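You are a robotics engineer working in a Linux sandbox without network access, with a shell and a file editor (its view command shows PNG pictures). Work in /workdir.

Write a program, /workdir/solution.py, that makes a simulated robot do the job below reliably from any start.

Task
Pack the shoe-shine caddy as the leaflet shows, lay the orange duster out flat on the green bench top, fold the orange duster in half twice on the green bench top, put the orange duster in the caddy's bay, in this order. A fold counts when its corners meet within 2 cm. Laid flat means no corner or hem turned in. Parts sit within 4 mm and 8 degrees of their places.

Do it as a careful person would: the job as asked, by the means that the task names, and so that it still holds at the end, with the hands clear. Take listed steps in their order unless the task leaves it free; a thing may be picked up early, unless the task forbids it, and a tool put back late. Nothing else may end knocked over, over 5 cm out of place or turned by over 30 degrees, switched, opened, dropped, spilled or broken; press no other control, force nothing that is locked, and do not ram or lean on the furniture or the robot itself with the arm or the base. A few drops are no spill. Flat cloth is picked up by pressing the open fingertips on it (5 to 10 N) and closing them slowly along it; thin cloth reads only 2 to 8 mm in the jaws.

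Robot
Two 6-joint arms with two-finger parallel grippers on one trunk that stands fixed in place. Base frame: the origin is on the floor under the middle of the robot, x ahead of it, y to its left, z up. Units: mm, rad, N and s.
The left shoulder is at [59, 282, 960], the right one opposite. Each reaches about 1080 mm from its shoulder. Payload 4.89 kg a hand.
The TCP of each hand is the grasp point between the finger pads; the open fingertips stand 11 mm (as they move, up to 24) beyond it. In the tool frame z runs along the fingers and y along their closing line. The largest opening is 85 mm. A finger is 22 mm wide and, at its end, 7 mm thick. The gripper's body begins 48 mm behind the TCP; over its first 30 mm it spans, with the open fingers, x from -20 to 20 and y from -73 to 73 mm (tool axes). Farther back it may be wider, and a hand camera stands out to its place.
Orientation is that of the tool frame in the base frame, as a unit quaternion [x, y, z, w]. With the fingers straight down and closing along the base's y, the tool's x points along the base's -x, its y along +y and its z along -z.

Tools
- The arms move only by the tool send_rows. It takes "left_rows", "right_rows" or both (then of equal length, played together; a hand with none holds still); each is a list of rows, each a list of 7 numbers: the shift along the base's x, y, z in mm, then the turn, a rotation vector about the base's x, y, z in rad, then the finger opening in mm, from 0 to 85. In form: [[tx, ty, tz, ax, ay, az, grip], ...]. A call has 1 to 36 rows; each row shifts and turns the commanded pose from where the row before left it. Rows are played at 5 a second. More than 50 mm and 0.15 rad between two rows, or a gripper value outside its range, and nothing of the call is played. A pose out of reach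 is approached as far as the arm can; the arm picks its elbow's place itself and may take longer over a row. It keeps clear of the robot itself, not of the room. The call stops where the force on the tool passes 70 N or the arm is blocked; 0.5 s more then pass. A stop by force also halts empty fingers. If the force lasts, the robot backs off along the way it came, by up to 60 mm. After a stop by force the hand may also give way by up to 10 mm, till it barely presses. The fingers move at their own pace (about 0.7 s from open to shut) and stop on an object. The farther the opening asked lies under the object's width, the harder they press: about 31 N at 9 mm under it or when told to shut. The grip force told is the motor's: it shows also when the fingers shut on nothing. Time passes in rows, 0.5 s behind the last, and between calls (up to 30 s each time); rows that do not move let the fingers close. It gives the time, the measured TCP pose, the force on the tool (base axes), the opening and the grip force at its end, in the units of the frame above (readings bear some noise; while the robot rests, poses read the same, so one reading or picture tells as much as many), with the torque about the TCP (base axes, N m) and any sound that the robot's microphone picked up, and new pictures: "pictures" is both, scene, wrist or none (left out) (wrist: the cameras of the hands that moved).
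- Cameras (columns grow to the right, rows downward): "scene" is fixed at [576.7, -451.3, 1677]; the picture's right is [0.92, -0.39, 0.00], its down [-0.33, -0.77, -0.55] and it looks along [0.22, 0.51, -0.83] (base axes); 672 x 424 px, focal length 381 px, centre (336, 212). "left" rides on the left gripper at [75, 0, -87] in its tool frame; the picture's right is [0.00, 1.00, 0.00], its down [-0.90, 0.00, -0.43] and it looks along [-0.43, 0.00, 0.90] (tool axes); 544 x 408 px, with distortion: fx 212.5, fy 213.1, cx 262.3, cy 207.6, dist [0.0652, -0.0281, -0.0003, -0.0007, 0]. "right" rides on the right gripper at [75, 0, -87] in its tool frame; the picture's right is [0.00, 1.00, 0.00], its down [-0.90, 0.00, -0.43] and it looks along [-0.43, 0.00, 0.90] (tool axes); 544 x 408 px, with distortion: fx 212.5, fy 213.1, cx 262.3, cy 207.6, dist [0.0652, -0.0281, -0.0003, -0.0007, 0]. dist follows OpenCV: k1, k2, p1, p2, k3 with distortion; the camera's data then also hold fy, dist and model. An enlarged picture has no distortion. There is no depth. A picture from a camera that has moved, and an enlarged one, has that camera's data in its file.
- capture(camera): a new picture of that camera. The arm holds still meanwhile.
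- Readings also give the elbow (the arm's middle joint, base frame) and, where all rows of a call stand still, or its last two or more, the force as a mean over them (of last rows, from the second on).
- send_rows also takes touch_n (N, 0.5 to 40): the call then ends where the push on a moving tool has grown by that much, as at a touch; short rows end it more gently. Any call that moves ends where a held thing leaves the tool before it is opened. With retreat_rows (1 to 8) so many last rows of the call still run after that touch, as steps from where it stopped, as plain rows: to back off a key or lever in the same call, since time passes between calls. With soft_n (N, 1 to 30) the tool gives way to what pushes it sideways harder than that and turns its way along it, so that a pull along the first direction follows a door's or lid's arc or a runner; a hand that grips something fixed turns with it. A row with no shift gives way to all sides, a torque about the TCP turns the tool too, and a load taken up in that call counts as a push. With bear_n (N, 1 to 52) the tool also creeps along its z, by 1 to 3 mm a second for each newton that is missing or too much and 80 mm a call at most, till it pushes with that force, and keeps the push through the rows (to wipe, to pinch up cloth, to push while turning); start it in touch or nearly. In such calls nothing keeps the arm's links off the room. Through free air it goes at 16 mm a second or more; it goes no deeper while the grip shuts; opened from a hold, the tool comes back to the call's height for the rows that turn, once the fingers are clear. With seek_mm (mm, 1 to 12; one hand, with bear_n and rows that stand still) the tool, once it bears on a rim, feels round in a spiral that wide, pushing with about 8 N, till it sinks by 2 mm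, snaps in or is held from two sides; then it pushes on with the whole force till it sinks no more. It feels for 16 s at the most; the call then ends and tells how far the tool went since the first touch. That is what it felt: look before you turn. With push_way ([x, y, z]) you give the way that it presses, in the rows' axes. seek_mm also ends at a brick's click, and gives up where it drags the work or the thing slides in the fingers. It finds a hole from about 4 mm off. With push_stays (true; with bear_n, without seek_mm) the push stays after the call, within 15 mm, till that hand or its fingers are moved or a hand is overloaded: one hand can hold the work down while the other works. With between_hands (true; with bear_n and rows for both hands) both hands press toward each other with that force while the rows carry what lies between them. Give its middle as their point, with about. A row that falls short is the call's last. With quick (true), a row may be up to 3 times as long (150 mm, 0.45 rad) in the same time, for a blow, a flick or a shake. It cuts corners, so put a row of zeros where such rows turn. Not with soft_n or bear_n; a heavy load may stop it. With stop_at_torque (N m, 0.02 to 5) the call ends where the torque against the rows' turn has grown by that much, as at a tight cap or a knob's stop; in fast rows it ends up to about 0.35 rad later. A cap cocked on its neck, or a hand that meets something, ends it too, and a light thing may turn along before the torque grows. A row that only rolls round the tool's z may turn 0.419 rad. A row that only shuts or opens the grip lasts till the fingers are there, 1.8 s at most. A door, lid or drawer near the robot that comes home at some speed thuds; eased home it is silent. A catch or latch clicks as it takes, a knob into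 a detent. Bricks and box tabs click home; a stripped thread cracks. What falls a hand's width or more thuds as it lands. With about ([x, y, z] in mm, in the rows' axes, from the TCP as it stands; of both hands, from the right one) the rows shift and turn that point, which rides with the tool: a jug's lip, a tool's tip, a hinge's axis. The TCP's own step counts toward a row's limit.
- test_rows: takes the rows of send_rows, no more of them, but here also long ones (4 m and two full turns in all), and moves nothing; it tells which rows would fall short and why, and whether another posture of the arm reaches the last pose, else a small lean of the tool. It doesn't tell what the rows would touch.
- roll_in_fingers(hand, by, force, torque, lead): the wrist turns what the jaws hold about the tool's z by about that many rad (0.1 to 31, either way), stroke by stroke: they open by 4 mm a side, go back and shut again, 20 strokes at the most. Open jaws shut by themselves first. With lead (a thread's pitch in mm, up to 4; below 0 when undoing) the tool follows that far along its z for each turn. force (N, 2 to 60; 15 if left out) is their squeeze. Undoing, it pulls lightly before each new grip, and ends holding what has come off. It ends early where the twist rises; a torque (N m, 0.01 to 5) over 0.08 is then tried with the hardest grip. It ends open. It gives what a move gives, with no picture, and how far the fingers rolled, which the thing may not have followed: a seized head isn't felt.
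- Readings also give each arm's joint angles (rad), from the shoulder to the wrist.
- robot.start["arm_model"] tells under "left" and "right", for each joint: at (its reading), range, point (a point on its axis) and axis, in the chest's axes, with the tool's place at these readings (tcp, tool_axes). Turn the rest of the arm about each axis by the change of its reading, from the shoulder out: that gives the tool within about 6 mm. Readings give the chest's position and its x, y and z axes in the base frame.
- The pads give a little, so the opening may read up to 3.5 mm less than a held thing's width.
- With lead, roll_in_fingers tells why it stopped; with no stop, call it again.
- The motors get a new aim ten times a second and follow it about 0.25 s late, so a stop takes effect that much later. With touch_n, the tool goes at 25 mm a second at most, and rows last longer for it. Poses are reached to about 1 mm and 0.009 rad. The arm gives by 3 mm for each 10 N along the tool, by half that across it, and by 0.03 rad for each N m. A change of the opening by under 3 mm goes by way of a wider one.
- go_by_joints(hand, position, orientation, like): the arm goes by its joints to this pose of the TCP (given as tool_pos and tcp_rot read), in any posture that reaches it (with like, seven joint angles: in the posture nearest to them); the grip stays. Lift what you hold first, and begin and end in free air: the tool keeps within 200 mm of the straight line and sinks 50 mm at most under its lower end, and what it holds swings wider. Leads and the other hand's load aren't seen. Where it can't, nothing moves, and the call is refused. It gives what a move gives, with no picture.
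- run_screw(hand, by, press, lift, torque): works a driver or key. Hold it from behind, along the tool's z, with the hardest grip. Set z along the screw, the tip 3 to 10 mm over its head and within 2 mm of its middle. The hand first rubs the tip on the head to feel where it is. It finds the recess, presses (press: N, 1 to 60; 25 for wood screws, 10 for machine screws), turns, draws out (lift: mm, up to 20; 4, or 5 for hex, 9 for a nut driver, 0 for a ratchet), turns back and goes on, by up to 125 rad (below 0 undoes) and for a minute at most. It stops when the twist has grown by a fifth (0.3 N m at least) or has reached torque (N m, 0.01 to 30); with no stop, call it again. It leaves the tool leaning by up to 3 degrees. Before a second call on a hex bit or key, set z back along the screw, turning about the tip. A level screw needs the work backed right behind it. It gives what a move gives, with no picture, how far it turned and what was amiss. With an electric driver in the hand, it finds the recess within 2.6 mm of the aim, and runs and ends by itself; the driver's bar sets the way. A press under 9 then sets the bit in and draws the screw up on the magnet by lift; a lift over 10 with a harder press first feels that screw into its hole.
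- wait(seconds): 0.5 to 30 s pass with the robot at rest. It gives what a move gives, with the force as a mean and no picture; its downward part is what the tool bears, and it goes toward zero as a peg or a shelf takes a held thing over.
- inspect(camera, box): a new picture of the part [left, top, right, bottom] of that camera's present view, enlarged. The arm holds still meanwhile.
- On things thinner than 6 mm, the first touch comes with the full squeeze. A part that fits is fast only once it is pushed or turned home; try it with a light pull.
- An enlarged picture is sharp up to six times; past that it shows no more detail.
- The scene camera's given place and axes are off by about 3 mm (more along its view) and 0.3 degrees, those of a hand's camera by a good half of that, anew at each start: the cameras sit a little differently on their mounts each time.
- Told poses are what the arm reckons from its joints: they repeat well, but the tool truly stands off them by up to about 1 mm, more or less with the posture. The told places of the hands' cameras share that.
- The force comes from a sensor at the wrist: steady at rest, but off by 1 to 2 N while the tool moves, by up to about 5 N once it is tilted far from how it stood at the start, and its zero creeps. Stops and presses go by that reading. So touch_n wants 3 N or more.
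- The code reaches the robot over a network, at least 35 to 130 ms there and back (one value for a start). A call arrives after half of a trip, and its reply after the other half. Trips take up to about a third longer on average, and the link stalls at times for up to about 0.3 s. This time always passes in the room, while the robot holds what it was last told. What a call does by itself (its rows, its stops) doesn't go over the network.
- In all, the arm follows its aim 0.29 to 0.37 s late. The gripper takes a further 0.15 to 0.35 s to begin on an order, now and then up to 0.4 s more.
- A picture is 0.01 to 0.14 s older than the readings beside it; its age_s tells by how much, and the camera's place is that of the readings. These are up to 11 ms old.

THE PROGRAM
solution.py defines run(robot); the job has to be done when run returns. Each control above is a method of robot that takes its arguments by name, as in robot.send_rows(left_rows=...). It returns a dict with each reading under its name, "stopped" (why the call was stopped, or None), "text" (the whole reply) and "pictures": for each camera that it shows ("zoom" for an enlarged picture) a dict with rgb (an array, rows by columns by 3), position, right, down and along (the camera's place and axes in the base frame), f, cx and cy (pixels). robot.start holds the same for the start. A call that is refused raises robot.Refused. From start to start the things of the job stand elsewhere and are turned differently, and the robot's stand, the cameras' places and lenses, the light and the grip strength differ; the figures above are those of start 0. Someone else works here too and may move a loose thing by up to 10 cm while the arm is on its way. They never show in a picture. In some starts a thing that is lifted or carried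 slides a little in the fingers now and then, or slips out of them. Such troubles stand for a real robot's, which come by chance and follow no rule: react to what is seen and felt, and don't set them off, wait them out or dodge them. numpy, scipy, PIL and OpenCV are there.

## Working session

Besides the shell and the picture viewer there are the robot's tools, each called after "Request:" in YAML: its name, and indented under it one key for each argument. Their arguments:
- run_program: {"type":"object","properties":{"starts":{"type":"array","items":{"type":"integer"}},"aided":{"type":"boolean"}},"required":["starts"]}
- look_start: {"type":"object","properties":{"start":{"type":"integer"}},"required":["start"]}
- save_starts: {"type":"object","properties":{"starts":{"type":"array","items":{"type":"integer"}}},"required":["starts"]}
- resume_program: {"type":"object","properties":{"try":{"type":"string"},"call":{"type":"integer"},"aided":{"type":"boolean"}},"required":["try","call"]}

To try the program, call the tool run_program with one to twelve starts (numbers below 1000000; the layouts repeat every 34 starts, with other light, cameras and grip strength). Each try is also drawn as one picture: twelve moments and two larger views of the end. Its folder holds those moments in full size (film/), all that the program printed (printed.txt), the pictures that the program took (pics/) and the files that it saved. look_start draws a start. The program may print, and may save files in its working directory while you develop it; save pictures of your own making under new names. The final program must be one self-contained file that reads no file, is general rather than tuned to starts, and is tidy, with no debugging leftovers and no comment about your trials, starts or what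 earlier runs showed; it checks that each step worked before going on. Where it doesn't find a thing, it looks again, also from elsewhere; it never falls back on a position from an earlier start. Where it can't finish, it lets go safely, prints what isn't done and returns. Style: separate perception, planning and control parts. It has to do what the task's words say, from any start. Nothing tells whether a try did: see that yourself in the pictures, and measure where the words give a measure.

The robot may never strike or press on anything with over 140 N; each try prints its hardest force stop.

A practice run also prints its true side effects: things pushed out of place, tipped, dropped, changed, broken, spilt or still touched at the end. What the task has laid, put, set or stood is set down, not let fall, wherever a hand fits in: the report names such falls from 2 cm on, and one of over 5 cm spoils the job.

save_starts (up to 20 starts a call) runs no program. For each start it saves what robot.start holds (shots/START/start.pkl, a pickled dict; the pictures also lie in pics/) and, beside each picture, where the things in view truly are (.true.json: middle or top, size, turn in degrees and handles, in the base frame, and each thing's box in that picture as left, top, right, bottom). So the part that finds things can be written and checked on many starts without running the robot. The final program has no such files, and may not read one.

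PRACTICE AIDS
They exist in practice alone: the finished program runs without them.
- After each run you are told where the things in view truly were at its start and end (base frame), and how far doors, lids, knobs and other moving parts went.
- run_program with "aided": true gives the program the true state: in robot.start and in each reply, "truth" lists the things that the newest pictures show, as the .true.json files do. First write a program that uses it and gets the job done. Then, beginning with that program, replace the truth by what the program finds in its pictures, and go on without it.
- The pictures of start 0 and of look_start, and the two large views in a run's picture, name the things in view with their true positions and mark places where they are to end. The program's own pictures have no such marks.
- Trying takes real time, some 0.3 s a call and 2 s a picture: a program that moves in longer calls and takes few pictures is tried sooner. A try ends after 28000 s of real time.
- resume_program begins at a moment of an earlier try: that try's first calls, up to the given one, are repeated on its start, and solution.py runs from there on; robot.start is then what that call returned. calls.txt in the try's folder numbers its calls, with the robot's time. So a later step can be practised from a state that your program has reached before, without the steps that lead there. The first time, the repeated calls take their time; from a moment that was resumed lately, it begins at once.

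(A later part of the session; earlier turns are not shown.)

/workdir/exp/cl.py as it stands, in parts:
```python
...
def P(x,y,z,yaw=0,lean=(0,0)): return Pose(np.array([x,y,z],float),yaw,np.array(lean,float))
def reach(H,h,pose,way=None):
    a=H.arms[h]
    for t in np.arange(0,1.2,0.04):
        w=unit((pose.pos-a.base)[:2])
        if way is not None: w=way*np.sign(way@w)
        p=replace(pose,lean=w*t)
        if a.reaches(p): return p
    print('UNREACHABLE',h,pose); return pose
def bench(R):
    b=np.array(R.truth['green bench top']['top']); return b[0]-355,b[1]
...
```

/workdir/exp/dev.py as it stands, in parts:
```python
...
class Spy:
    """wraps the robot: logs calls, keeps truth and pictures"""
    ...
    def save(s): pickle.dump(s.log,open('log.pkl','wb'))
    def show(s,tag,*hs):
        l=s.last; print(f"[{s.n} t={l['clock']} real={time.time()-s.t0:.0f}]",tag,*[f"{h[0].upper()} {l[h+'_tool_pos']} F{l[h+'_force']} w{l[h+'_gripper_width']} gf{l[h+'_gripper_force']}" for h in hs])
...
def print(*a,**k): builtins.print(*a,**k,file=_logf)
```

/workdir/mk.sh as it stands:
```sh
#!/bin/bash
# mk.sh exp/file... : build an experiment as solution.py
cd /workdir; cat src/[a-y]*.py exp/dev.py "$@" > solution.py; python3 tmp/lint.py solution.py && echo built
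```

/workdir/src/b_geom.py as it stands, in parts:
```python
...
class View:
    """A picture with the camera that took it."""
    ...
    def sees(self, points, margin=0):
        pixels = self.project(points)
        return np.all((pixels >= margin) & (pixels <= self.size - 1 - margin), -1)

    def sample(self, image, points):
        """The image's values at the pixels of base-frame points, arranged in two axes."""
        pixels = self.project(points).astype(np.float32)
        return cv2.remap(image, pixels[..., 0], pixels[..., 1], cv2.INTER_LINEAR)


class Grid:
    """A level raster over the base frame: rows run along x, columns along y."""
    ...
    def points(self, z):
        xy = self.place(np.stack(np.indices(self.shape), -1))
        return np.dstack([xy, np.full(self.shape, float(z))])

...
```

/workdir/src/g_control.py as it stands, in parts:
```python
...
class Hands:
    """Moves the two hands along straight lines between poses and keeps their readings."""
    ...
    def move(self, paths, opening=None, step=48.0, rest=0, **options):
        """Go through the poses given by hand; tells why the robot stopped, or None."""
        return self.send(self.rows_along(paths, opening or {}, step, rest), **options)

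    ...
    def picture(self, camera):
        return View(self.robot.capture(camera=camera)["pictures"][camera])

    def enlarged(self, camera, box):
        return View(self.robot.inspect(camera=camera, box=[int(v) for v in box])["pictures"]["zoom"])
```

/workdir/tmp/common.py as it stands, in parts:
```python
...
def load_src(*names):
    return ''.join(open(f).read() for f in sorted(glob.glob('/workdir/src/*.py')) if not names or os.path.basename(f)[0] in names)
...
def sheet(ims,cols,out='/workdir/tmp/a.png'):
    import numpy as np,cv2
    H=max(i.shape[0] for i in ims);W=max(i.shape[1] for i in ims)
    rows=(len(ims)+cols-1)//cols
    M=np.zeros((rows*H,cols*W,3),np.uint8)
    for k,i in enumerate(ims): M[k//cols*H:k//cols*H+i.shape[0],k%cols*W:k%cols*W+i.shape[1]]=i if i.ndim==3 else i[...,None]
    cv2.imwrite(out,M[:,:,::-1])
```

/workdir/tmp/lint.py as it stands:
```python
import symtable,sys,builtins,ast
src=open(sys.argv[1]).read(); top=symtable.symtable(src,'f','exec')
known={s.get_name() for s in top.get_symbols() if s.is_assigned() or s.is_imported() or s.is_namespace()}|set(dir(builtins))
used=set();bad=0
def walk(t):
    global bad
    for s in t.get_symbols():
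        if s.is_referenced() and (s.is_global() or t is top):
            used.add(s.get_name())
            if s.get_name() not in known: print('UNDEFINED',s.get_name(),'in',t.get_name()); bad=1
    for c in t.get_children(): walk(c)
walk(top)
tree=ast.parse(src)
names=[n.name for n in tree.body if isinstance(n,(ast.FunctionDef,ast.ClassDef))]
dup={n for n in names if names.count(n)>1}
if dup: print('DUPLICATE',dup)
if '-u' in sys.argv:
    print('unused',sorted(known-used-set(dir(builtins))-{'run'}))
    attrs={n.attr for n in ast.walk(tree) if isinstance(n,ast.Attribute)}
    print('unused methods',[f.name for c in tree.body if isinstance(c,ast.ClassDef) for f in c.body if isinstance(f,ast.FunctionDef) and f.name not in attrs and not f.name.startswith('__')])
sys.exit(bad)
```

```bash
cd /workdir && cat src/c3_cloth.py src/d_arm.py src/g_control.py
```

```text
# ======================================================================================
# Perception: the duster
# ======================================================================================

def log_colour(rgb):
    return np.log(rgb.astype(np.float32) + 8.0)


def orangeness(rgb):
    """Above zero on the duster, below it on the green bench; half-way at the border."""
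    rgb = rgb.astype(np.float32)
    return (rgb[..., 0] - 1.1 * rgb[..., 1]) / (rgb[..., 0] + rgb[..., 1] + 20.0)


@dataclass
class Corner:
    """A sharp tip of the duster's outline. Its two sides run from it in the outline's sense."""
    tip: np.ndarray
    before: np.ndarray
    after: np.ndarray
    score: float

    @property
    def inward(self):
        return unit(self.before + self.after)


def trace_outline(mask, grid):
    """The largest outline of a mask, anticlockwise in the base frame, a point each mm."""
    contours, _ = cv2.findContours(mask.astype(np.uint8), cv2.RETR_EXTERNAL, cv2.CHAIN_APPROX_NONE)
    if not contours:
        return None
    line = grid.place(max(contours, key=cv2.contourArea)[:, 0, ::-1])
    if len(line) < 50:
        return None
    line = ndimage.gaussian_filter1d(line, 1.0, axis=0, mode="wrap")
    if cv2.contourArea(line.astype(np.float32), True) < 0:
        line = line[::-1]
    line = np.vstack([line, line[:1]])
    run = np.r_[0, np.cumsum(np.linalg.norm(np.diff(line, axis=0), axis=1))]
    marks = np.arange(0, run[-1], 1.0)
    return np.c_[np.interp(marks, run, line[:, 0]), np.interp(marks, run, line[:, 1])]


def fit_line(points):
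    """A point of the line, its way from the first point to the last, and the misfit."""
    middle = points.mean(0)
    _, spread, axes = np.linalg.svd(points - middle, full_matrices=False)
    way = axes[0] * np.sign((points[-1] - points[0]) @ axes[0])
    return middle, way, spread[1] / np.sqrt(len(points))


def cross2(a, b):
    return a[..., 0] * b[..., 1] - a[..., 1] * b[..., 0]


def find_corners(outline):
    """The outline's tips, best first: sharp, square ones with straight sides score near 1."""
    count = len(outline)
    back, forth = np.roll(outline, 9, 0) - outline, np.roll(outline, -9, 0) - outline
    bend = np.pi - np.arctan2(cross2(forth, back), np.sum(forth * back, 1)) % (2 * np.pi)
    peaks = (bend == ndimage.maximum_filter1d(bend, 19, mode="wrap")) & (bend > 0.6)
    corners = []
    for i in np.flatnonzero(peaks):
        sides = [outline[(i + sense * np.arange(4, 46)) % count] for sense in (-1, 1)]
        (a, way_a, _), (b, way_b, _) = [fit_line(side[:16]) for side in sides]
        if cross2(way_b, way_a) < 0.25:
            continue
        tip = a + way_a * cross2(b - a, way_b) / cross2(way_a, way_b)
        (_, before, misfit_a), (_, after, misfit_b) = [fit_line(side) for side in sides]
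        opening = np.arctan2(cross2(after, before), after @ before)
        blunt = max(np.linalg.norm(outline - tip, axis=1).min() - 1.0, 0.0)
        skew = (opening - np.pi / 2) / (0.3 if opening > np.pi / 2 else 0.5)
        flaws = skew ** 2 + (blunt / 1.5) ** 2 + (misfit_a ** 2 + misfit_b ** 2) / 1.2 ** 2
        corners.append(Corner(tip if blunt < 3 else outline[i], before, after, float(1 / (1 + flaws))))
    return sorted(corners, key=lambda corner: -corner.score)


# ======================================================================================
# Planning: the arms' reach
# ======================================================================================

class Arm:
    """Closed-form kinematics of one arm, in the elbow-up posture that it starts in."""

    def __init__(self, start, hand):
        model = start["arm_model"][hand]
        points = np.array(model["point"]) + np.array(start["chest position"])
        axes = np.array(model["axis"], float)
        self.side = axes[0, 2]
        self.base = points[0]
        across = unit(axes[1]) * self.side

        def span(a, b):
            step = points[b] - points[a]
            return np.linalg.norm(step - (step @ across) * across)

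        self.upper, self.fore, self.wrist_drop = span(1, 3), span(3, 4), 100.0
        self.offset = (points[5] - points[0]) @ across
        tool_z = np.array(model["tool_axes"])[2]
        tcp = np.array(model["tcp"]) + np.array(start["chest position"])
        self.tool = (tcp - points[5]) @ tool_z
        self.limits = np.array(model["range"])[[0, 1, 3, 4, 5, 6]]

    def solve(self, pose):
        """Joint angles and joint places for a pose, or None where it is out of reach."""
        rot = pose.rot
        wrist = pose.pos - self.tool * rot[:, 2]
        level = (wrist - self.base)[:2] * [1, self.side]
        radius = np.linalg.norm(level)
        if radius < self.offset + 20:
            return None
        pan = angle_of(level) - np.arcsin(self.offset / radius)
        out = np.array([np.cos(pan), self.side * np.sin(pan), 0.0])
        across = np.array([-np.sin(pan), self.side * np.cos(pan), 0.0])
        pitch = np.arctan2(-rot[:, 2] @ out, -rot[2, 2])
        link = np.cos(pitch) * out - np.sin(pitch) * UP
        knuckle = wrist - self.wrist_drop * link
        ahead, height = (knuckle - self.base) @ out, knuckle[2] - self.base[2]
        reach = np.hypot(ahead, height)
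        cosine = (reach ** 2 - self.upper ** 2 - self.fore ** 2) / (2 * self.upper * self.fore)
        if abs(cosine) > 1:
            return None
        elbow = np.arccos(cosine)
        lift = np.arctan2(ahead, height) - np.arctan2(self.fore * np.sin(elbow),
                                                      self.upper + self.fore * cosine)
        roll = self.side * np.arctan2(np.cross(-link, rot[:, 0]) @ rot[:, 2], -link @ rot[:, 0])
        unleant = pan - self.side * pose.yaw
        joints = np.array([pan, lift, elbow, lift + elbow - pitch,
                           np.arccos(np.clip(rot[:, 2] @ across, -1, 1)),
                           unleant + wrap(roll - unleant)])
        bend = self.base + self.upper * (np.sin(lift) * out + np.cos(lift) * UP)
        places = [self.base + self.offset * across, bend + self.offset * across, bend,
                  knuckle - self.offset * across, knuckle, wrist]
        return joints, np.array(places)

    def reaches(self, pose):
        solved = self.solve(pose)
        if solved is None:
            return False
        spare = np.array([0.05, 0.05, 0.0, 0.05, 0.2, 0.05])
        joints = solved[0]
        within = (joints > self.limits[:, 0] + spare) & (joints < self.limits[:, 1] - spare)
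        return bool(within.all() and 0.2 < joints[2] < self.limits[2, 1] - 0.12)

    def pose_from(self, reading, hand):
        """The TCP's pose in a reading, its yaw counted the way the last joint is wound."""
        joints = reading[hand + "_joint angles"]
        rot = Rotation.from_quat(reading[hand + "_tcp_rot"]).as_matrix()
        return Pose.from_rot(reading[hand + "_tool_pos"], rot, self.side * (joints[0] - joints[6]))


# ======================================================================================
# Control
# ======================================================================================

class Trouble(Exception):
    """A step that did not go as planned."""


class Hands:
    """Moves the two hands along straight lines between poses and keeps their readings."""

    ROWS_A_CALL = 36

    def __init__(self, robot):
        self.robot = robot
        self.reading = robot.start
        self.arms = {hand: Arm(robot.start, hand) for hand in HANDS}
        self.opening = {hand: 0.0 if self.squeeze(hand) > 5 else min(self.width(hand), 85.0)
                        for hand in HANDS}

    def pose(self, hand):
        return self.arms[hand].pose_from(self.reading, hand)

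    def width(self, hand):
        return self.reading[hand + "_gripper_width"]

    def squeeze(self, hand):
        return self.reading[hand + "_gripper_force"]

    def force(self, hand):
        return np.array(self.reading.get(hand + "_mean force", self.reading[hand + "_force"]))

    def send(self, rows, **options):
        """Play rows given by hand; tells why the robot stopped, or None."""
        count = len(next(iter(rows.values())))
        for first in range(0, count, self.ROWS_A_CALL):
            part = {hand + "_rows": np.round(some[first:first + self.ROWS_A_CALL], 4).tolist()
                    for hand, some in rows.items()}
            self.reading = self.robot.send_rows(**part, **options)
            for hand in rows:
                self.opening[hand] = part[hand + "_rows"][-1][6]
            if self.reading["stopped"]:
                return self.reading["stopped"]
        return None

    def rows_along(self, paths, opening, step, rest):
        """Rows that take each hand through its poses, all hands in step."""
        poses = {hand: [self.pose(hand)] for hand in paths}
        for goals in zip(*paths.values()):
            legs = {hand: (poses[hand][-1], goal) for hand, goal in zip(paths, goals)}
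            count = max(max(np.linalg.norm(b.pos - a.pos) / step, a.turn_to(b) / 0.14)
                        for a, b in legs.values())
            count = max(1, int(np.ceil(count)))
            for hand, (a, b) in legs.items():
                poses[hand] += [a.toward(b, (i + 1) / count) for i in range(count)]
        rows = {}
        for hand, line in poses.items():
            grip = opening.get(hand, self.opening[hand])
            line = line + [line[-1]] * rest
            rows[hand] = np.array([[*(b.pos - a.pos), *Rotation.from_matrix(b.rot @ a.rot.T).as_rotvec(), grip]
                                   for a, b in zip(line, line[1:])])
        return rows

    def move(self, paths, opening=None, step=48.0, rest=0, **options):
        """Go through the poses given by hand; tells why the robot stopped, or None."""
        return self.send(self.rows_along(paths, opening or {}, step, rest), **options)

    def work_jaws(self, openings, **options):
        """Go through the openings given by hand, standing still."""
        return self.send({hand: np.array([[0, 0, 0, 0, 0, 0, w] for w in widths], float)
                          for hand, widths in openings.items()}, **options)

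    def picture(self, camera):
        return View(self.robot.capture(camera=camera)["pictures"][camera])

    def enlarged(self, camera, box):
        return View(self.robot.inspect(camera=camera, box=[int(v) for v in box])["pictures"]["zoom"])
```

```bash
cd /workdir && cat exp/dev.py exp/cl.py exp/e5.py && cat tmp/common.py tmp/vz.py tmp/mont.py tmp/last.sh
```

```text
# ---------------- dev helpers ----------------
import time, pickle
class Spy:
    """wraps the robot: logs calls, keeps truth and pictures"""
    def __init__(s,robot,verbose=True):
        s._r=robot; s.start=robot.start; s.Refused=robot.Refused; s.n=0; s.t0=time.time(); s.log=[]; s.verbose=verbose
        s.truth={t['name']:t for t in robot.start.get('truth',[])}; s.last=robot.start
    def __getattr__(s,name):
        f=getattr(s._r,name)
        def call(**k):
            r=f(**k); s.n+=1
            if 'left_tool_pos' in r: s.last=r
            s.truth.update({t['name']:t for t in r.get('truth',[])})
            for c,p in (r.get('pictures') or {}).items(): s.log.append((s.n,c,p,r.get('truth')))
            known=('left_','right_','clock','chest','left joints allow','right joints allow')
            extra=[l for l in r['text'].split('\n') if not l.startswith(known) and 'of its own' not in l and l.strip()]
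            extra=[l for l in extra if 'changed by as much' not in l]
            if extra and s.verbose and name not in('capture','inspect'): print('      call',s.n,name,'|'.join(extra)[:230])
            return r
        return call
    def save(s): pickle.dump(s.log,open('log.pkl','wb'))
    def show(s,tag,*hs):
        l=s.last; print(f"[{s.n} t={l['clock']} real={time.time()-s.t0:.0f}]",tag,*[f"{h[0].upper()} {l[h+'_tool_pos']} F{l[h+'_force']} w{l[h+'_gripper_width']} gf{l[h+'_gripper_force']}" for h in hs])
    def duster(s,quiet=False):
        d=s.truth.get('orange duster')
        if d and not quiet:
            C=np.array(d['own_corners']); print('     duster own',C.astype(int).tolist(),'sides',np.linalg.norm(C-np.roll(C,-1,0),axis=1).astype(int).tolist(),'top',d['top_z'],'open',d['lies_open'])
        return d
_logf=open('dev.txt','a',buffering=1)
import builtins
def print(*a,**k): builtins.print(*a,**k,file=_logf)
import os
START=int(os.getcwd().split('start')[-1]); VAR=START//34
def P(x,y,z,yaw=0,lean=(0,0)): return Pose(np.array([x,y,z],float),yaw,np.array(lean,float))
def reach(H,h,pose,way=None):
    a=H.arms[h]
    for t in np.arange(0,1.2,0.04):
        w=unit((pose.pos-a.base)[:2])
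        if way is not None: w=way*np.sign(way@w)
        p=replace(pose,lean=w*t)
        if a.reaches(p): return p
    print('UNREACHABLE',h,pose); return pose
def bench(R):
    b=np.array(R.truth['green bench top']['top']); return b[0]-355,b[1]
def look(H,h,c,z=1060):
    H.move({h:[reach(H,h,P(c[0]+10,c[1],z))]},opening={h:85}); v=H.enlarged(h,[100,0,425,240]); H.robot.duster()
    x0,by=bench(H.robot); g=Grid([x0,by+14],[x0+480,by+520],1.0); im=v.sample(v.rgb,g.points(742))
    m=(orangeness(im)>0.03)&(im[...,2]<0.6*im[...,0]); m=ndimage.binary_opening(ndimage.binary_fill_holes(m))
    o=trace_outline(m,g); print('     area',int(np.sqrt(cv2.contourArea(o.astype(np.float32)))),'rect',np.round(cv2.minAreaRect(o.astype(np.float32))[1]))
    return find_corners(o)
def touch(H,h,zmax=772):
    for i in range(3):
        H.move({h:[H.pose(h).at_height(750)]},touch_n=4,step=10)
        if H.pose(h).pos[2]<zmax: break
def pinch(H,hs,w,force=7,n=3):
    for h in hs: touch(H,h)
    H.work_jaws({h:[w,*np.linspace(w,8,n+1)[1:]] for h in hs},bear_n=force); H.robot.show('bear',*hs)
    H.work_jaws({h:[0,0] for h in hs}); H.robot.show('pinched',*hs)
def ny(a,ref=0): return ref+wrap(a-ref,np.pi)
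def match(cs,p): return min(cs,key=lambda k:np.linalg.norm(k.tip-np.array(p[:2])))
VARS=[('P',13,22,36,0),('P',13,18,36,0),('P',13,10,44,0),('P',13,16,24,0),('P',13,22,36,1),('D',15,15,28,1),('E',22,13,36,1),('P',8,18,28,1)]
def spread(H,kr,kl,sense):
    """sense -1: drag toward the robot"""
    R=H.robot; kind,a,c,w,rel=VARS[VAR]; x0,by=bench(R)
    G={};turn={}
    for h,k in (('right',kr),('left',kl)):
        # anticlockwise outline: near edge runs from left to right
        e,n=(k.after,k.before) if (h=='left')==(sense<0) else (k.before,k.after)
        sg=np.sign(cross2(e,n)); mid=unit(e+n); e,n=turn2(-sg*np.pi/4)@mid,turn2(sg*np.pi/4)@mid
        close={'P':n,'E':e,'D':left_of(mid)}[kind]
        turn[h]=wrap(angle_of([-sense,0])-angle_of(n))
        yaw=angle_of(close)-np.pi/2
        pan=0.55 if h=='right' else 0.0
        yaw=ny(yaw,pan-turn[h]/2)
        if kind=='P': yaw=(np.pi/2 if h=='right' else -np.pi/2)-turn[h]
        G[h]=reach(H,h,P(*(k.tip+a*e+c*n),778,yaw),heading(yaw))
    H.move({h:[g.at_height(880),g] for h,g in G.items()},opening={'left':w,'right':w})
    pinch(H,HANDS,w)
    if min(H.width(h) for h in HANDS)<0.8: print('FAILED pinch'); return False
    yr=by+60; yl=yr+270-2*a-22
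    def go(pts,yl,**k):
        H.move({h:[reach(H,h,P(x,yr if h=='right' else yl,z,G[h].yaw+turn[h])) for x,z in pts] for h in HANDS},**k)
    xs=x0+290 if sense<0 else x0+40
    go([(xs,1030)],yl,rest=2); R.show('up',*HANDS)
    for i in range(6):
        if abs(H.force('left')[1]-H.force('right')[1])>3: break
        yl+=6; go([(xs,1030)],yl,rest=2); R.show('stretch',*HANDS)
    H.picture('scene'); R.duster()
    go([(xs,995),(xs+sense*80,900),(xs+sense*170,815),(xs+sense*235,772)],yl-3,step=35); R.show('laid',*HANDS)
    if rel:
        for h in HANDS: touch(H,h)
        H.work_jaws({h:[w/3,w*2/3,w,w] for h in HANDS},bear_n=3)
    else: H.work_jaws({h:[20,30,30] for h in HANDS})
    H.move({h:[reach(H,h,H.pose(h).at_height(850))] for h in HANDS}); H.move({'right':[P(550,-100,1000,0.8)]})
    return True
def run(robot):
    R=Spy(robot); H=Hands(R); d=R.duster(); C=np.array(d['own_corners']); x0,by=bench(R); print(VARS[VAR])
    try:
        cs=look(H,'left',d['centre'])
        if not spread(H,match(cs,C[2]),match(cs,C[3]),-1): return
        cs=look(H,'left',[x0+180,by+180]); C=np.array(R.duster(1)['own_corners'])
        if not spread(H,match(cs,C[1]),match(cs,C[0]),1): return
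        cs=look(H,'left',[x0+160,by+180])
    finally: R.save()
import glob,pickle,json,os,sys
def load_src(*names):
    return ''.join(open(f).read() for f in sorted(glob.glob('/workdir/src/*.py')) if not names or os.path.basename(f)[0] in names)
def truth(i):
    T={}
    for c in ('scene','left','right'):
        for t in json.load(open(f'/workdir/shots/{i}/pics/000_{c}.true.json'))['things']: T[t['name']]=t
    return T
def start(i): return pickle.load(open(f'/workdir/shots/{i}/start.pkl','rb'))
def sheet(ims,cols,out='/workdir/tmp/a.png'):
    import numpy as np,cv2
    H=max(i.shape[0] for i in ims);W=max(i.shape[1] for i in ims)
    rows=(len(ims)+cols-1)//cols
    M=np.zeros((rows*H,cols*W,3),np.uint8)
    for k,i in enumerate(ims): M[k//cols*H:k//cols*H+i.shape[0],k%cols*W:k%cols*W+i.shape[1]]=i if i.ndim==3 else i[...,None]
    cv2.imwrite(out,M[:,:,::-1])
# vz.py size cols runs... : top views of the zoom pictures of these runs
from common import *
exec(load_src('a','b'))
ims=[];size=int(sys.argv[1]);cols=int(sys.argv[2])
for f in sys.argv[3:]:
  if not os.path.exists(f+'/log.pkl'): continue
  row=[]
  for n,cam,p,tr in pickle.load(open(f+'/log.pkl','rb')):
    if cam!='zoom' or p['along'][2]>-0.6: continue
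    d=[t for t in tr if t['name']=='orange duster']
    if not d: continue
    d=d[0];c=np.array(d['centre'])
    g=Grid(c[:2]-200,c[:2]+200,1.0); v=View(p); im=v.sample(v.rgb,g.points(742))
    for k,p in enumerate(d['own_corners']):
        q=g.cell(v.on_plane(v.project(p),742))[::-1].astype(int); cv2.circle(im,tuple(q),5,(0,0,255),2)
    im=cv2.resize(im,(size,size),interpolation=cv2.INTER_AREA)
    cv2.putText(im,f"{f.split('start')[-1]}:{n} {d['lies_open']} h{d['top_z']-740:.0f}",(3,12),0,0.4,(255,255,255),1)
    row.append(im)
  row=row[int(os.environ.get('SKIP',0)):]
  per=int(os.environ.get('PER',0))
  if per: row=(row+[np.zeros((size,size,3),np.uint8)]*per)[:per]
  ims+=row
sheet(ims,cols)
import sys,cv2,numpy as np
# mont.py out cols scale files...
out,cols,sc=sys.argv[1],int(sys.argv[2]),float(sys.argv[3])
ims=[]
for f in sys.argv[4:]:
    im=cv2.imread(f)
    if im is None: continue
    im=cv2.resize(im,None,fx=sc,fy=sc,interpolation=cv2.INTER_AREA if sc<1 else cv2.INTER_CUBIC)
    cv2.putText(im,f.split('/')[-1][:-4],(4,14),0,0.5,(0,255,255),1)
    ims.append(im)
H=max(i.shape[0] for i in ims);W=max(i.shape[1] for i in ims)
rows=(len(ims)+cols-1)//cols
M=np.zeros((rows*H,cols*W,3),np.uint8)
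for k,i in enumerate(ims): M[k//cols*H:k//cols*H+i.shape[0],k%cols*W:k%cols*W+i.shape[1]]=i
cv2.imwrite(out,M)
#!/bin/bash
# last.sh [cols scale] : montage of the newest run's pictures
d=$(ls -d /workdir/runs/* | tail -1); cd $d/pics; python3 /workdir/tmp/mont.py /workdir/tmp/a.png ${1:-3} ${2:-0.8} $(ls *.png | grep -v '^000'); echo $d
```

View /workdir/start0/pics/000_scene.png

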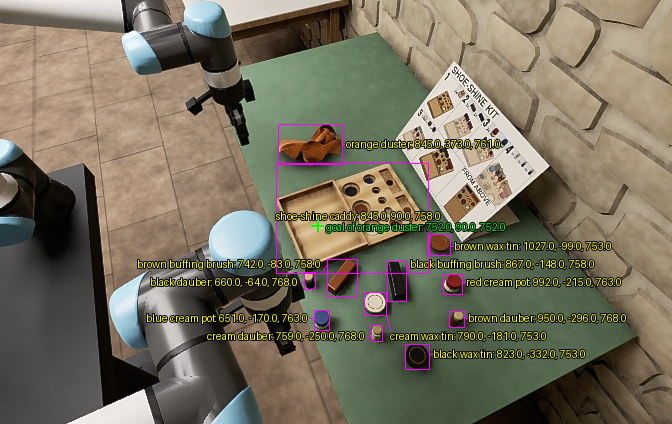

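```bash
cd /workdir && python3 -c "
import json
d=json.load(open('shots/4/pics/000_scene.true.json'))
print(d.keys())
for t in d['things']: print(t)
"; ls runs/002_start1 runs/002_start1/pics runs/004_start4/pics; cat exp/e1.py
```

```text
dict_keys(['time_s', 'things'])
{'name': 'black wax tin', 'centre': [537.0, -234.0, 753.0], 'size': [52.0, 52.0, 26.0], 'yaw': -76.0, 'tilt': 0, 'foot_top_z': [740.0, 766.0], 'box': [414, 218, 437, 240]}
{'name': 'brown wax tin', 'centre': [432.0, -182.0, 753.0], 'size': [52.0, 52.0, 26.0], 'yaw': -95.0, 'tilt': 0, 'foot_top_z': [740.0, 766.0], 'box': [395, 260, 418, 283]}
{'name': 'cream wax tin', 'centre': [706.0, -188.0, 753.0], 'size': [52.0, 52.0, 26.0], 'yaw': -79.0, 'tilt': 0, 'foot_top_z': [740.0, 766.0], 'box': [394, 153, 415, 175]}
{'name': 'black dauber', 'centre': [473.0, -276.0, 768.0], 'size': [24.0, 24.0, 56.0], 'yaw': 114.0, 'tilt': 0, 'foot_top_z': [740.0, 796.0], 'box': [438, 247, 452, 261]}
{'name': 'brown dauber', 'centre': [429.0, -257.0, 768.0], 'size': [24.0, 24.0, 56.0], 'yaw': 0.0, 'tilt': 0, 'foot_top_z': [740.0, 796.0], 'box': [432, 266, 445, 279]}
{'name': 'cream dauber', 'centre': [871.0, -229.0, 768.0], 'size': [24.0, 24.0, 56.0], 'yaw': 145.0, 'tilt': 0, 'foot_top_z': [740.0, 796.0], 'box': [412, 92, 424, 110]}
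{'name': 'blue cream pot', 'centre': [538.0, -308.0, 763.0], 'size': [36.0, 36.0, 47.0], 'yaw': 33.0, 'tilt': 0, 'foot_top_z': [740.0, 787.0], 'box': [448, 218, 466, 237]}
{'name': 'red cream pot', 'centre': [456.0, -363.0, 763.0], 'size': [36.0, 36.0, 47.0], 'yaw': -6.0, 'tilt': 0, 'foot_top_z': [740.0, 787.0], 'box': [473, 252, 492, 270]}
{'name': 'black buffing brush', 'centre': [798.0, -309.0, 758.0], 'size': [95.0, 30.0, 36.0], 'yaw': -176.0, 'tilt': 0, 'foot_top_z': [740.0, 776.0], 'box': [441, 108, 458, 148]}
{'name': 'brown buffing brush', 'centre': [572.0, -427.0, 758.0], 'size': [95.0, 30.0, 36.0], 'yaw': 36.0, 'tilt': 0, 'foot_top_z': [740.0, 776.0], 'box': [486, 194, 522, 233]}
{'name': 'orange duster', 'centre': [626.0, 339.0, 758.0], 'corners': [[516.0, 387.0, 746.0], [605.0, 258.0, 783.0], [723.0, 364.0, 751.0], [654.0, 450.0, 741.0]], 'top_z': 795.0, 'own_corners': [[654.0, 450.0, 741.0], [696.0, 309.0, 748.0], [659.0, 290.0, 766.0], [533.0, 413.0, 746.0]], 'lies_open': 0.3, 'box': [162, 174, 224, 241]}
{'name': 'green bench top', 'top': [730.0, 100.0, 740.0], 'size': [1390.0, 710.0], 'yaw': -90.0}
{'name': "caddy's bay", 'top': [502.0, -10.0, 752.0], 'size': [226.0, 170.0], 'yaw': -90.0}
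{'name': 'shoe-shine caddy', 'centre': [595.0, -10.0, 758.0], 'size': [240.0, 370.0, 36.0], 'yaw': -90.0, 'tilt': 0, 'foot_top_z': [740.0, 776.0], 'box': [283, 135, 385, 283]}
runs/002_start1:
calls.txt
film
film.png
pics
printed.txt
solution.py

runs/002_start1/pics:
000_left.json
000_left.png
000_right.json
000_right.png
000_scene.json
000_scene.png
001_zoom.json
001_zoom.png
002_zoom.json
002_zoom.png
003_left.json
003_left.png
003_right.json
003_right.png
003_scene.json
003_scene.png
004_left.json
004_left.png
005_zoom.json
005_zoom.png

runs/004_start4/pics:
000_left.json
000_left.png
000_right.json
000_right.png
000_scene.json
000_scene.png
001_left.json
001_left.png
002_zoom.json
002_zoom.png
003_zoom.json
003_zoom.png
009_left.json
009_left.png
009_scene.json
009_scene.png
010_right.json
010_right.png
010_scene.json
010_scene.png
def run(robot):
    b=B(robot); b.truth={t['name']:t for t in robot.start['truth']}; d=b.duster(); c=np.array(d['centre'])
    b.move({'left':([c[0]+40,c[1],1000],tool_rot(0,-0.1),85)},pictures='wrist'); b.show('left')
    b.call('inspect',camera='left',box=[130,30,400,232]); b.call('inspect',camera='left',box=[200,80,330,178])
    b.move({'left':([c[0],c[1],830],tool_rot(),50)}); b.show('left')
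    r=b.move({'left':([c[0],c[1],750],None,50)},touch_n=4,step=10); b.show('left','touch'); print(r['text'])
    r=b.pinch('left'); b.show('left','pinched'); print(r['text'])
    b.move({'left':([c[0],c[1],1150],None,None)},hold=5,pictures='both'); b.show('left','lifted'); b.duster()
    b.move({'right':([c[0],c[1]-330,1000],tool_rot(np.pi/2,1.1),85)},pictures='both'); b.show('right'); b.duster()
    b.save()
```

```bash
cd /workdir && cat > exp/e6.py <<'EOF'
def run(robot):
    R=Spy(robot); H=Hands(R); x0,by=bench(R); bx=x0+355; c=np.array([bx-135,by-110])
    try:
        H.move({'left':[P(500,450,1050,0)]})
        for (dx,dy,z,yaw) in [(150,0,1060,0),(150,0,930,0),(100,0,900,0),(180,0,900,0),(150,-120,930,0.0),(150,120,930,0),(0,0,1000,0)]:
            H.move({'right':[reach(H,'right',P(c[0]+dx,c[1]+dy,z,yaw))]},rest=1)
            H.picture('right'); H.enlarged('right',[100,0,425,240]); R.show('look','right')
        for (x,y,z) in [(bx-200,by-430,1100),(bx+30,by-430,1100),(bx-200,by-370,930),(bx+30,by-370,930)]:
            H.move({'right':[reach(H,'right',P(x,y,z,0))]},rest=1)
            H.picture('right'); H.enlarged('right',[100,0,425,240]); R.show('look','right')
        H.move({'right':[P(bx-150,by-100,1050,0,(0.6,0))]},rest=1)
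        H.picture('right'); H.enlarged('right',[150,30,390,210])
    finally: R.save()
EOF
./mk.sh exp/cl.py exp/e6.py
```

```text
built
```

Request:
run_program:
  starts: [4]
  aided: true

```text
start 4: the program ran to its end; ended at 27 s after 37 calls; force stops 0; side effects: none; picture: runs/011_start4/film.png
truly, at the start (base frame, mm): black wax tin middle [537.0, -234.0, 753.0], turned -76.0 degrees; brown wax tin middle [432.0, -182.0, 753.0], turned -95.0 degrees; cream wax tin middle [706.0, -188.0, 753.0], turned -79.0 degrees; black dauber middle [473.0, -276.0, 768.0], turned 114.0 degrees; brown dauber middle [429.0, -257.0, 768.0], turned 0.0 degrees; cream dauber middle [871.0, -229.0, 768.0], turned 145.0 degrees; blue cream pot middle [538.0, -308.0, 763.0], turned 33.0 degrees; red cream pot middle [456.0, -363.0, 763.0], turned -6.0 degrees; black buffing brush middle [798.0, -309.0, 758.0], turned -176.0 degrees; brown buffing brush middle [572.0, -427.0, 758.0], turned 36.0 degrees; orange duster middle [626.0, 339.0, 758.0], its own corners [[654.0, 450.0, 741.0], [696.0, 309.0, 748.0], [659.0, 290.0, 766.0], [533.0, 413.0, 746.0]], 30% lying open; green bench top top [730.0, 100.0, 740.0], turned -90.0 degrees; caddy's bay top [502.0, -10.0, 752.0], turned -90.0 degrees; shoe-shine caddy middle [595.0, -10.0, 758.0], turned -90.0 degrees
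truly, at the end (base frame, mm): black wax tin middle [537.0, -234.0, 753.0], turned -76.0 degrees; brown wax tin middle [432.0, -182.0, 753.0], turned -95.0 degrees; cream wax tin middle [706.0, -188.0, 753.0], turned -79.0 degrees; black dauber middle [473.0, -276.0, 768.0], turned 114.0 degrees; brown dauber middle [429.0, -257.0, 768.0], turned 0.0 degrees; cream dauber middle [871.0, -229.0, 768.0], turned 145.0 degrees; blue cream pot middle [538.0, -308.0, 763.0], turned 33.0 degrees; red cream pot middle [456.0, -363.0, 763.0], turned -6.0 degrees; black buffing brush middle [798.0, -309.0, 758.0], turned -176.0 degrees; brown buffing brush middle [572.0, -427.0, 758.0], turned 36.0 degrees; orange duster middle [626.0, 339.0, 758.0], its own corners [[654.0, 450.0, 741.0], [696.0, 309.0, 748.0], [659.0, 290.0, 766.0], [533.0, 413.0, 746.0]], 30% lying open; green bench top top [730.0, 100.0, 740.0], turned -90.0 degrees; caddy's bay top [502.0, -10.0, 752.0], turned -90.0 degrees; shoe-shine caddy middle [595.0, -10.0, 758.0], turned -90.0 degrees; leaflet middle [926.0, 59.0, 873.0], turned -85.0 degrees
```

```bash
cd /workdir/runs/011_start4/pics && ls *zoom.png && python3 /workdir/tmp/mont.py /workdir/tmp/a.png 3 1.0 $(ls *zoom.png | head -6)
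```

```text
004_zoom.png
008_zoom.png
011_zoom.png
014_zoom.png
017_zoom.png
021_zoom.png
024_zoom.png
028_zoom.png
031_zoom.png
034_zoom.png
038_zoom.png
041_zoom.png
```

View /workdir/tmp/a.png

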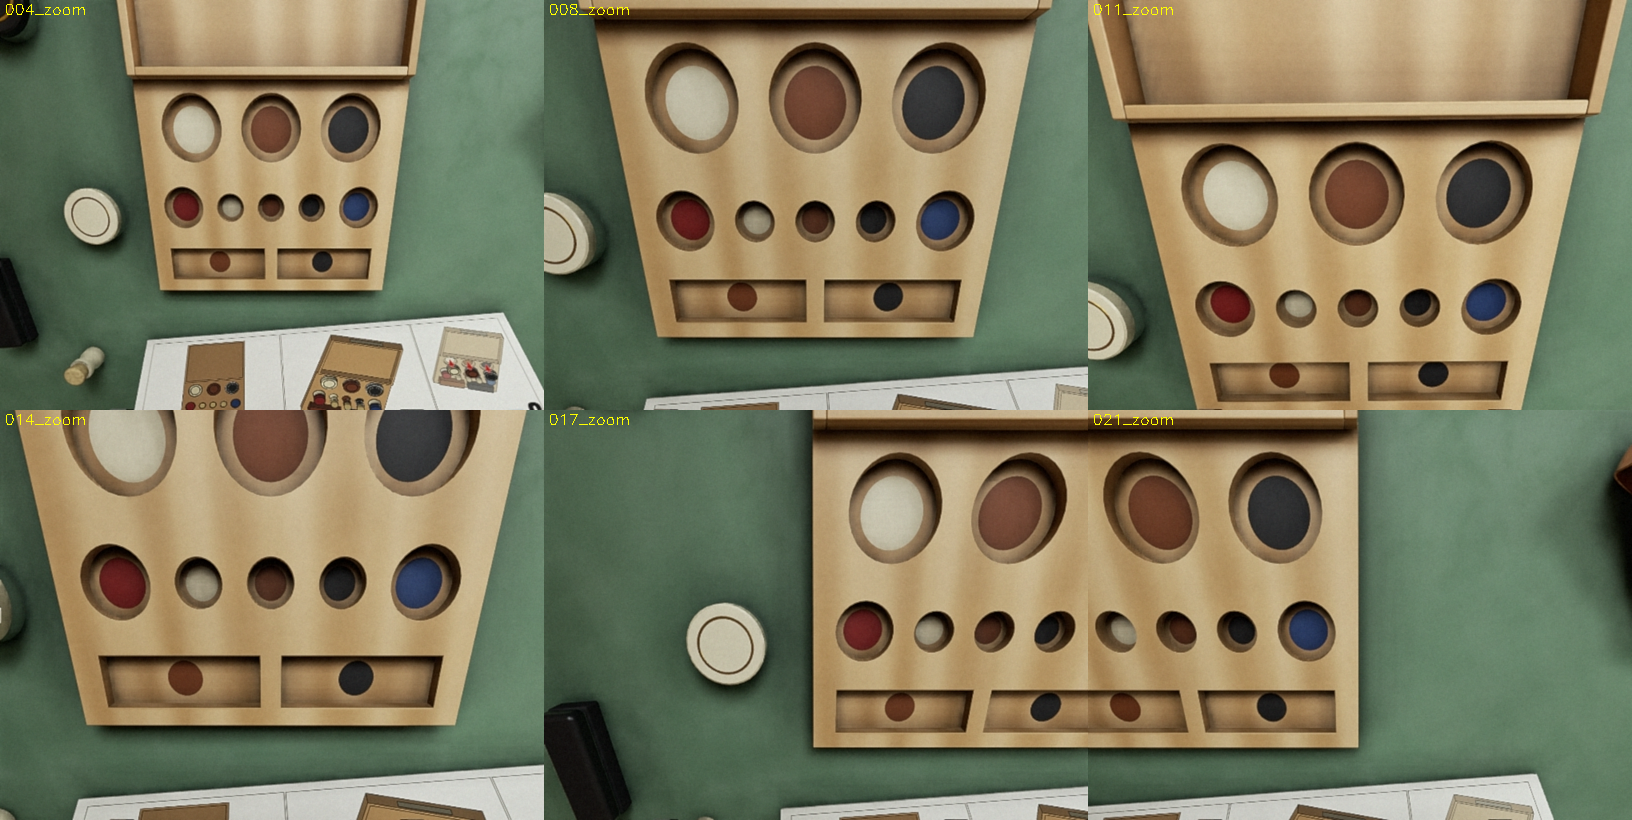

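```bash
cd /workdir/tmp && cat > m1.py <<'EOF'
from common import *
exec(load_src('a','b'))
L=[(n,View(p)) for n,c,p,t in pickle.load(open('../runs/011_start4/log.pkl','rb')) if c=='zoom']
V=[v for n,v in L[:7]]
c=np.array([595,-10.])
def ortho(v,g,z): 
    P=g.points(z); return v.sample(v.rgb,P), v.sees(P,1)
g=Grid(c+[-10,-130],c+[195,130],0.5)
def grad(im):
    l=np.log(im.astype(np.float32).mean(2)+8); return cv2.GaussianBlur(l,(0,0),1)-cv2.GaussianBlur(l,(0,0),4)
for z in range(742,782,2):
    O=[ortho(v,g,z) for v in V]
    s=[]
    for i,j in [(4,5),(1,4),(1,5),(2,3),(0,6)]:
        m=ndimage.binary_erosion(O[i][1]&O[j][1],iterations=10); a=grad(O[i][0])[m]; b=grad(O[j][0])[m]; s.append(np.corrcoef(a,b)[0,1])
    print(z,np.round(s,2))
EOF
python3 m1.py
```

```text
742 [0.21 0.17 0.18 0.02 0.04]
744 [0.2  0.18 0.21 0.01 0.  ]
746 [ 0.19  0.21  0.28  0.01 -0.03]
748 [ 0.23  0.27  0.38  0.04 -0.04]
750 [ 0.35  0.36  0.47  0.08 -0.03]
752 [ 0.49  0.45  0.52  0.12 -0.01]
754 [0.42 0.5  0.51 0.16 0.02]
756 [0.37 0.5  0.5  0.21 0.08]
758 [0.44 0.54 0.57 0.3  0.17]
760 [0.53 0.64 0.67 0.46 0.28]
762 [0.69 0.74 0.71 0.63 0.35]
764 [0.6  0.74 0.61 0.68 0.33]
766 [0.42 0.59 0.47 0.55 0.23]
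768 [0.37 0.44 0.37 0.31 0.15]
770 [0.36 0.35 0.33 0.09 0.11]
772 [ 0.38  0.32  0.32 -0.02  0.1 ]
774 [ 0.38  0.32  0.32 -0.05  0.11]
776 [ 0.38  0.33  0.33 -0.02  0.11]
778 [0.38 0.33 0.33 0.01 0.05]
780 [ 0.4   0.33  0.32  0.04 -0.04]
```

```bash
cd /workdir/tmp && cat > m2.py <<'EOF'
from common import *
exec(load_src('a','b'))
L=[(n,View(p)) for n,c,p,t in pickle.load(open('../runs/011_start4/log.pkl','rb')) if c=='zoom']
V=[v for n,v in L[:7]]
c=np.array([595,-10.])
def rim(kind,p,n=64):
    if kind=='o':
        t=np.linspace(0,2*np.pi,n,endpoint=False); N=np.c_[np.cos(t),np.sin(t)]; return p[:2]+N*p[2],N
    pts=[];N=[]
    for s in (-1,1):
        for u in np.linspace(-.8,.8,n//4):
            pts+= [p[:2]+[s*p[2],u*p[3]], p[:2]+[u*p[2],s*p[3]]]; N+=[[s,0],[0,s]]
    return np.array(pts),np.array(N,float)
Ls=[cv2.GaussianBlur(np.log(v.rgb.astype(np.float32)+8).mean(2),(0,0),0.7) for v in V]
def edge(v,l,pts,N,z):
    d=np.arange(-4,4.01,0.1); P=np.dstack([c+pts[:,None]+N[:,None]*d[None,:,None],np.full((len(pts),len(d)),z)])
    s=v.sample(l,P); g=ndimage.gaussian_filter1d(s,3,axis=1,order=1); k=g.argmax(1)
    return d[k],v.sees(P,2).all(1)&(g.max(1)>0.003)
H=[('o',[27,y,30]) for y in (78,0,-78)]+[('o',[97,88,20]),('o',[97,41,14]),('o',[97,0,14]),('o',[97,-41,14]),('o',[97,-88,20]),('r',[153,55,17,50]),('r',[153,-55,17,50])]
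for z in (762,763):
  print('z',z)
  for kind,p0 in H:
    out=[]
    for v,l in zip(V,Ls):
        p=np.array(p0,float)
        for it in range(4):
            pts,N=rim(kind,p); d,ok=edge(v,l,pts,N,z)
            if ok.sum()<45: p[:]=np.nan; break
            A=np.c_[N,np.ones(len(N))] if kind=='o' else np.c_[N,np.abs(N)]
            w=ok*1.0
            for j in range(5):
                x=np.linalg.lstsq(A*w[:,None],d*w,rcond=None)[0]; w=ok/(1+((d-A@x)/0.5)**2)
            p+=x
        out.append(p)
    out=np.array(out); print(np.round(np.nanmedian(out,0),1),np.round(np.nanstd(out,0),2), np.round(out[:,0],1),np.round(out[:,1],1))
g=Grid(c+[-200,-135],c+[200,135],0.5)
sheet([V[0].sample(V[0].rgb,g.points(762)),V[6].sample(V[6].rgb,g.points(776))],2)
EOF
python3 m2.py 2>/dev/null
```

```text
z 762
[28.1 78.4 28.5] [0.81 0.14 1.04] [27.3  nan  nan  nan  nan  nan 28.9] [78.2  nan  nan  nan  nan  nan 78.5]
[26.2  0.6 28.4] [4.2  1.18 0.92] [24.5 26.2 25.4  nan 27.   nan 36. ] [ 0.8  0.6  0.1  nan  1.9  nan -1.7]
[nan nan nan] [nan nan nan] [nan nan nan nan nan nan nan] [nan nan nan nan nan nan nan]
[nan nan nan] [nan nan nan] [nan nan nan nan nan nan nan] [nan nan nan nan nan nan nan]
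[nan nan nan] [nan nan nan] [nan nan nan nan nan nan nan] [nan nan nan nan nan nan nan]
[nan nan nan] [nan nan nan] [nan nan nan nan nan nan nan] [nan nan nan nan nan nan nan]
[nan nan nan] [nan nan nan] [nan nan nan nan nan nan nan] [nan nan nan nan nan nan nan]
[102.8 -88.   18.9] [1.13 0.28 1.18] [100.2 102.9   nan 102.7 102.9   nan   nan] [-87.9 -88.    nan -88.  -87.3   nan   nan]
[155.1  53.8  19.1  48.7] [0.16 0.19 0.16 0.03] [155.2 155.1 155.3 155.    nan 154.8   nan] [54.  53.7 53.8 53.4  nan 53.8  nan]
[155.2 -56.5  19.2  48.7] [0.04 0.33 0.04 0.05] [155.2 155.2   nan 155.1 155.2   nan   nan] [-56.  -56.7   nan -56.8 -56.2   nan   nan]
z 763
[28.4 78.4 28.7] [0.91 0.32 0.81] [27.5  nan  nan  nan  nan  nan 29.3] [78.   nan  nan  nan  nan  nan 78.7]
[25.8 -0.7 28.3] [3.79 0.74 0.6 ] [24.3 26.  25.5  nan  nan  nan 33.9] [ 0.4 -0.2 -1.1  nan  nan  nan -1.4]
[nan nan nan] [nan nan nan] [nan nan nan nan nan nan nan] [nan nan nan nan nan nan nan]
[nan nan nan] [nan nan nan] [nan nan nan nan nan nan nan] [nan nan nan nan nan nan nan]
[nan nan nan] [nan nan nan] [nan nan nan nan nan nan nan] [nan nan nan nan nan nan nan]
[102.6  -1.   12.8] [0. 0. 0.] [  nan   nan   nan   nan   nan 102.6   nan] [nan nan nan nan nan -1. nan]
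[nan nan nan] [nan nan nan] [nan nan nan nan nan nan nan] [nan nan nan nan nan nan nan]
[102.8 -87.7  18.8] [1.08 0.13 1.02] [100.3 102.8   nan 102.7 102.8   nan 103.4] [-87.8 -87.7   nan -87.6 -87.5   nan -87.8]
[154.9  53.5  18.9  48.5] [0.14 0.31 0.14 0.02] [155.1 154.9 155.  154.8   nan 154.6   nan] [53.9 53.4 53.5 53.2  nan 54.1  nan]
[155.  -56.5  19.   48.5] [0.08 0.24 0.08 0.04] [155.1 155.  155.1 154.9 155.    nan   nan] [-55.9 -56.5 -56.5 -56.5 -56.5   nan   nan]
```

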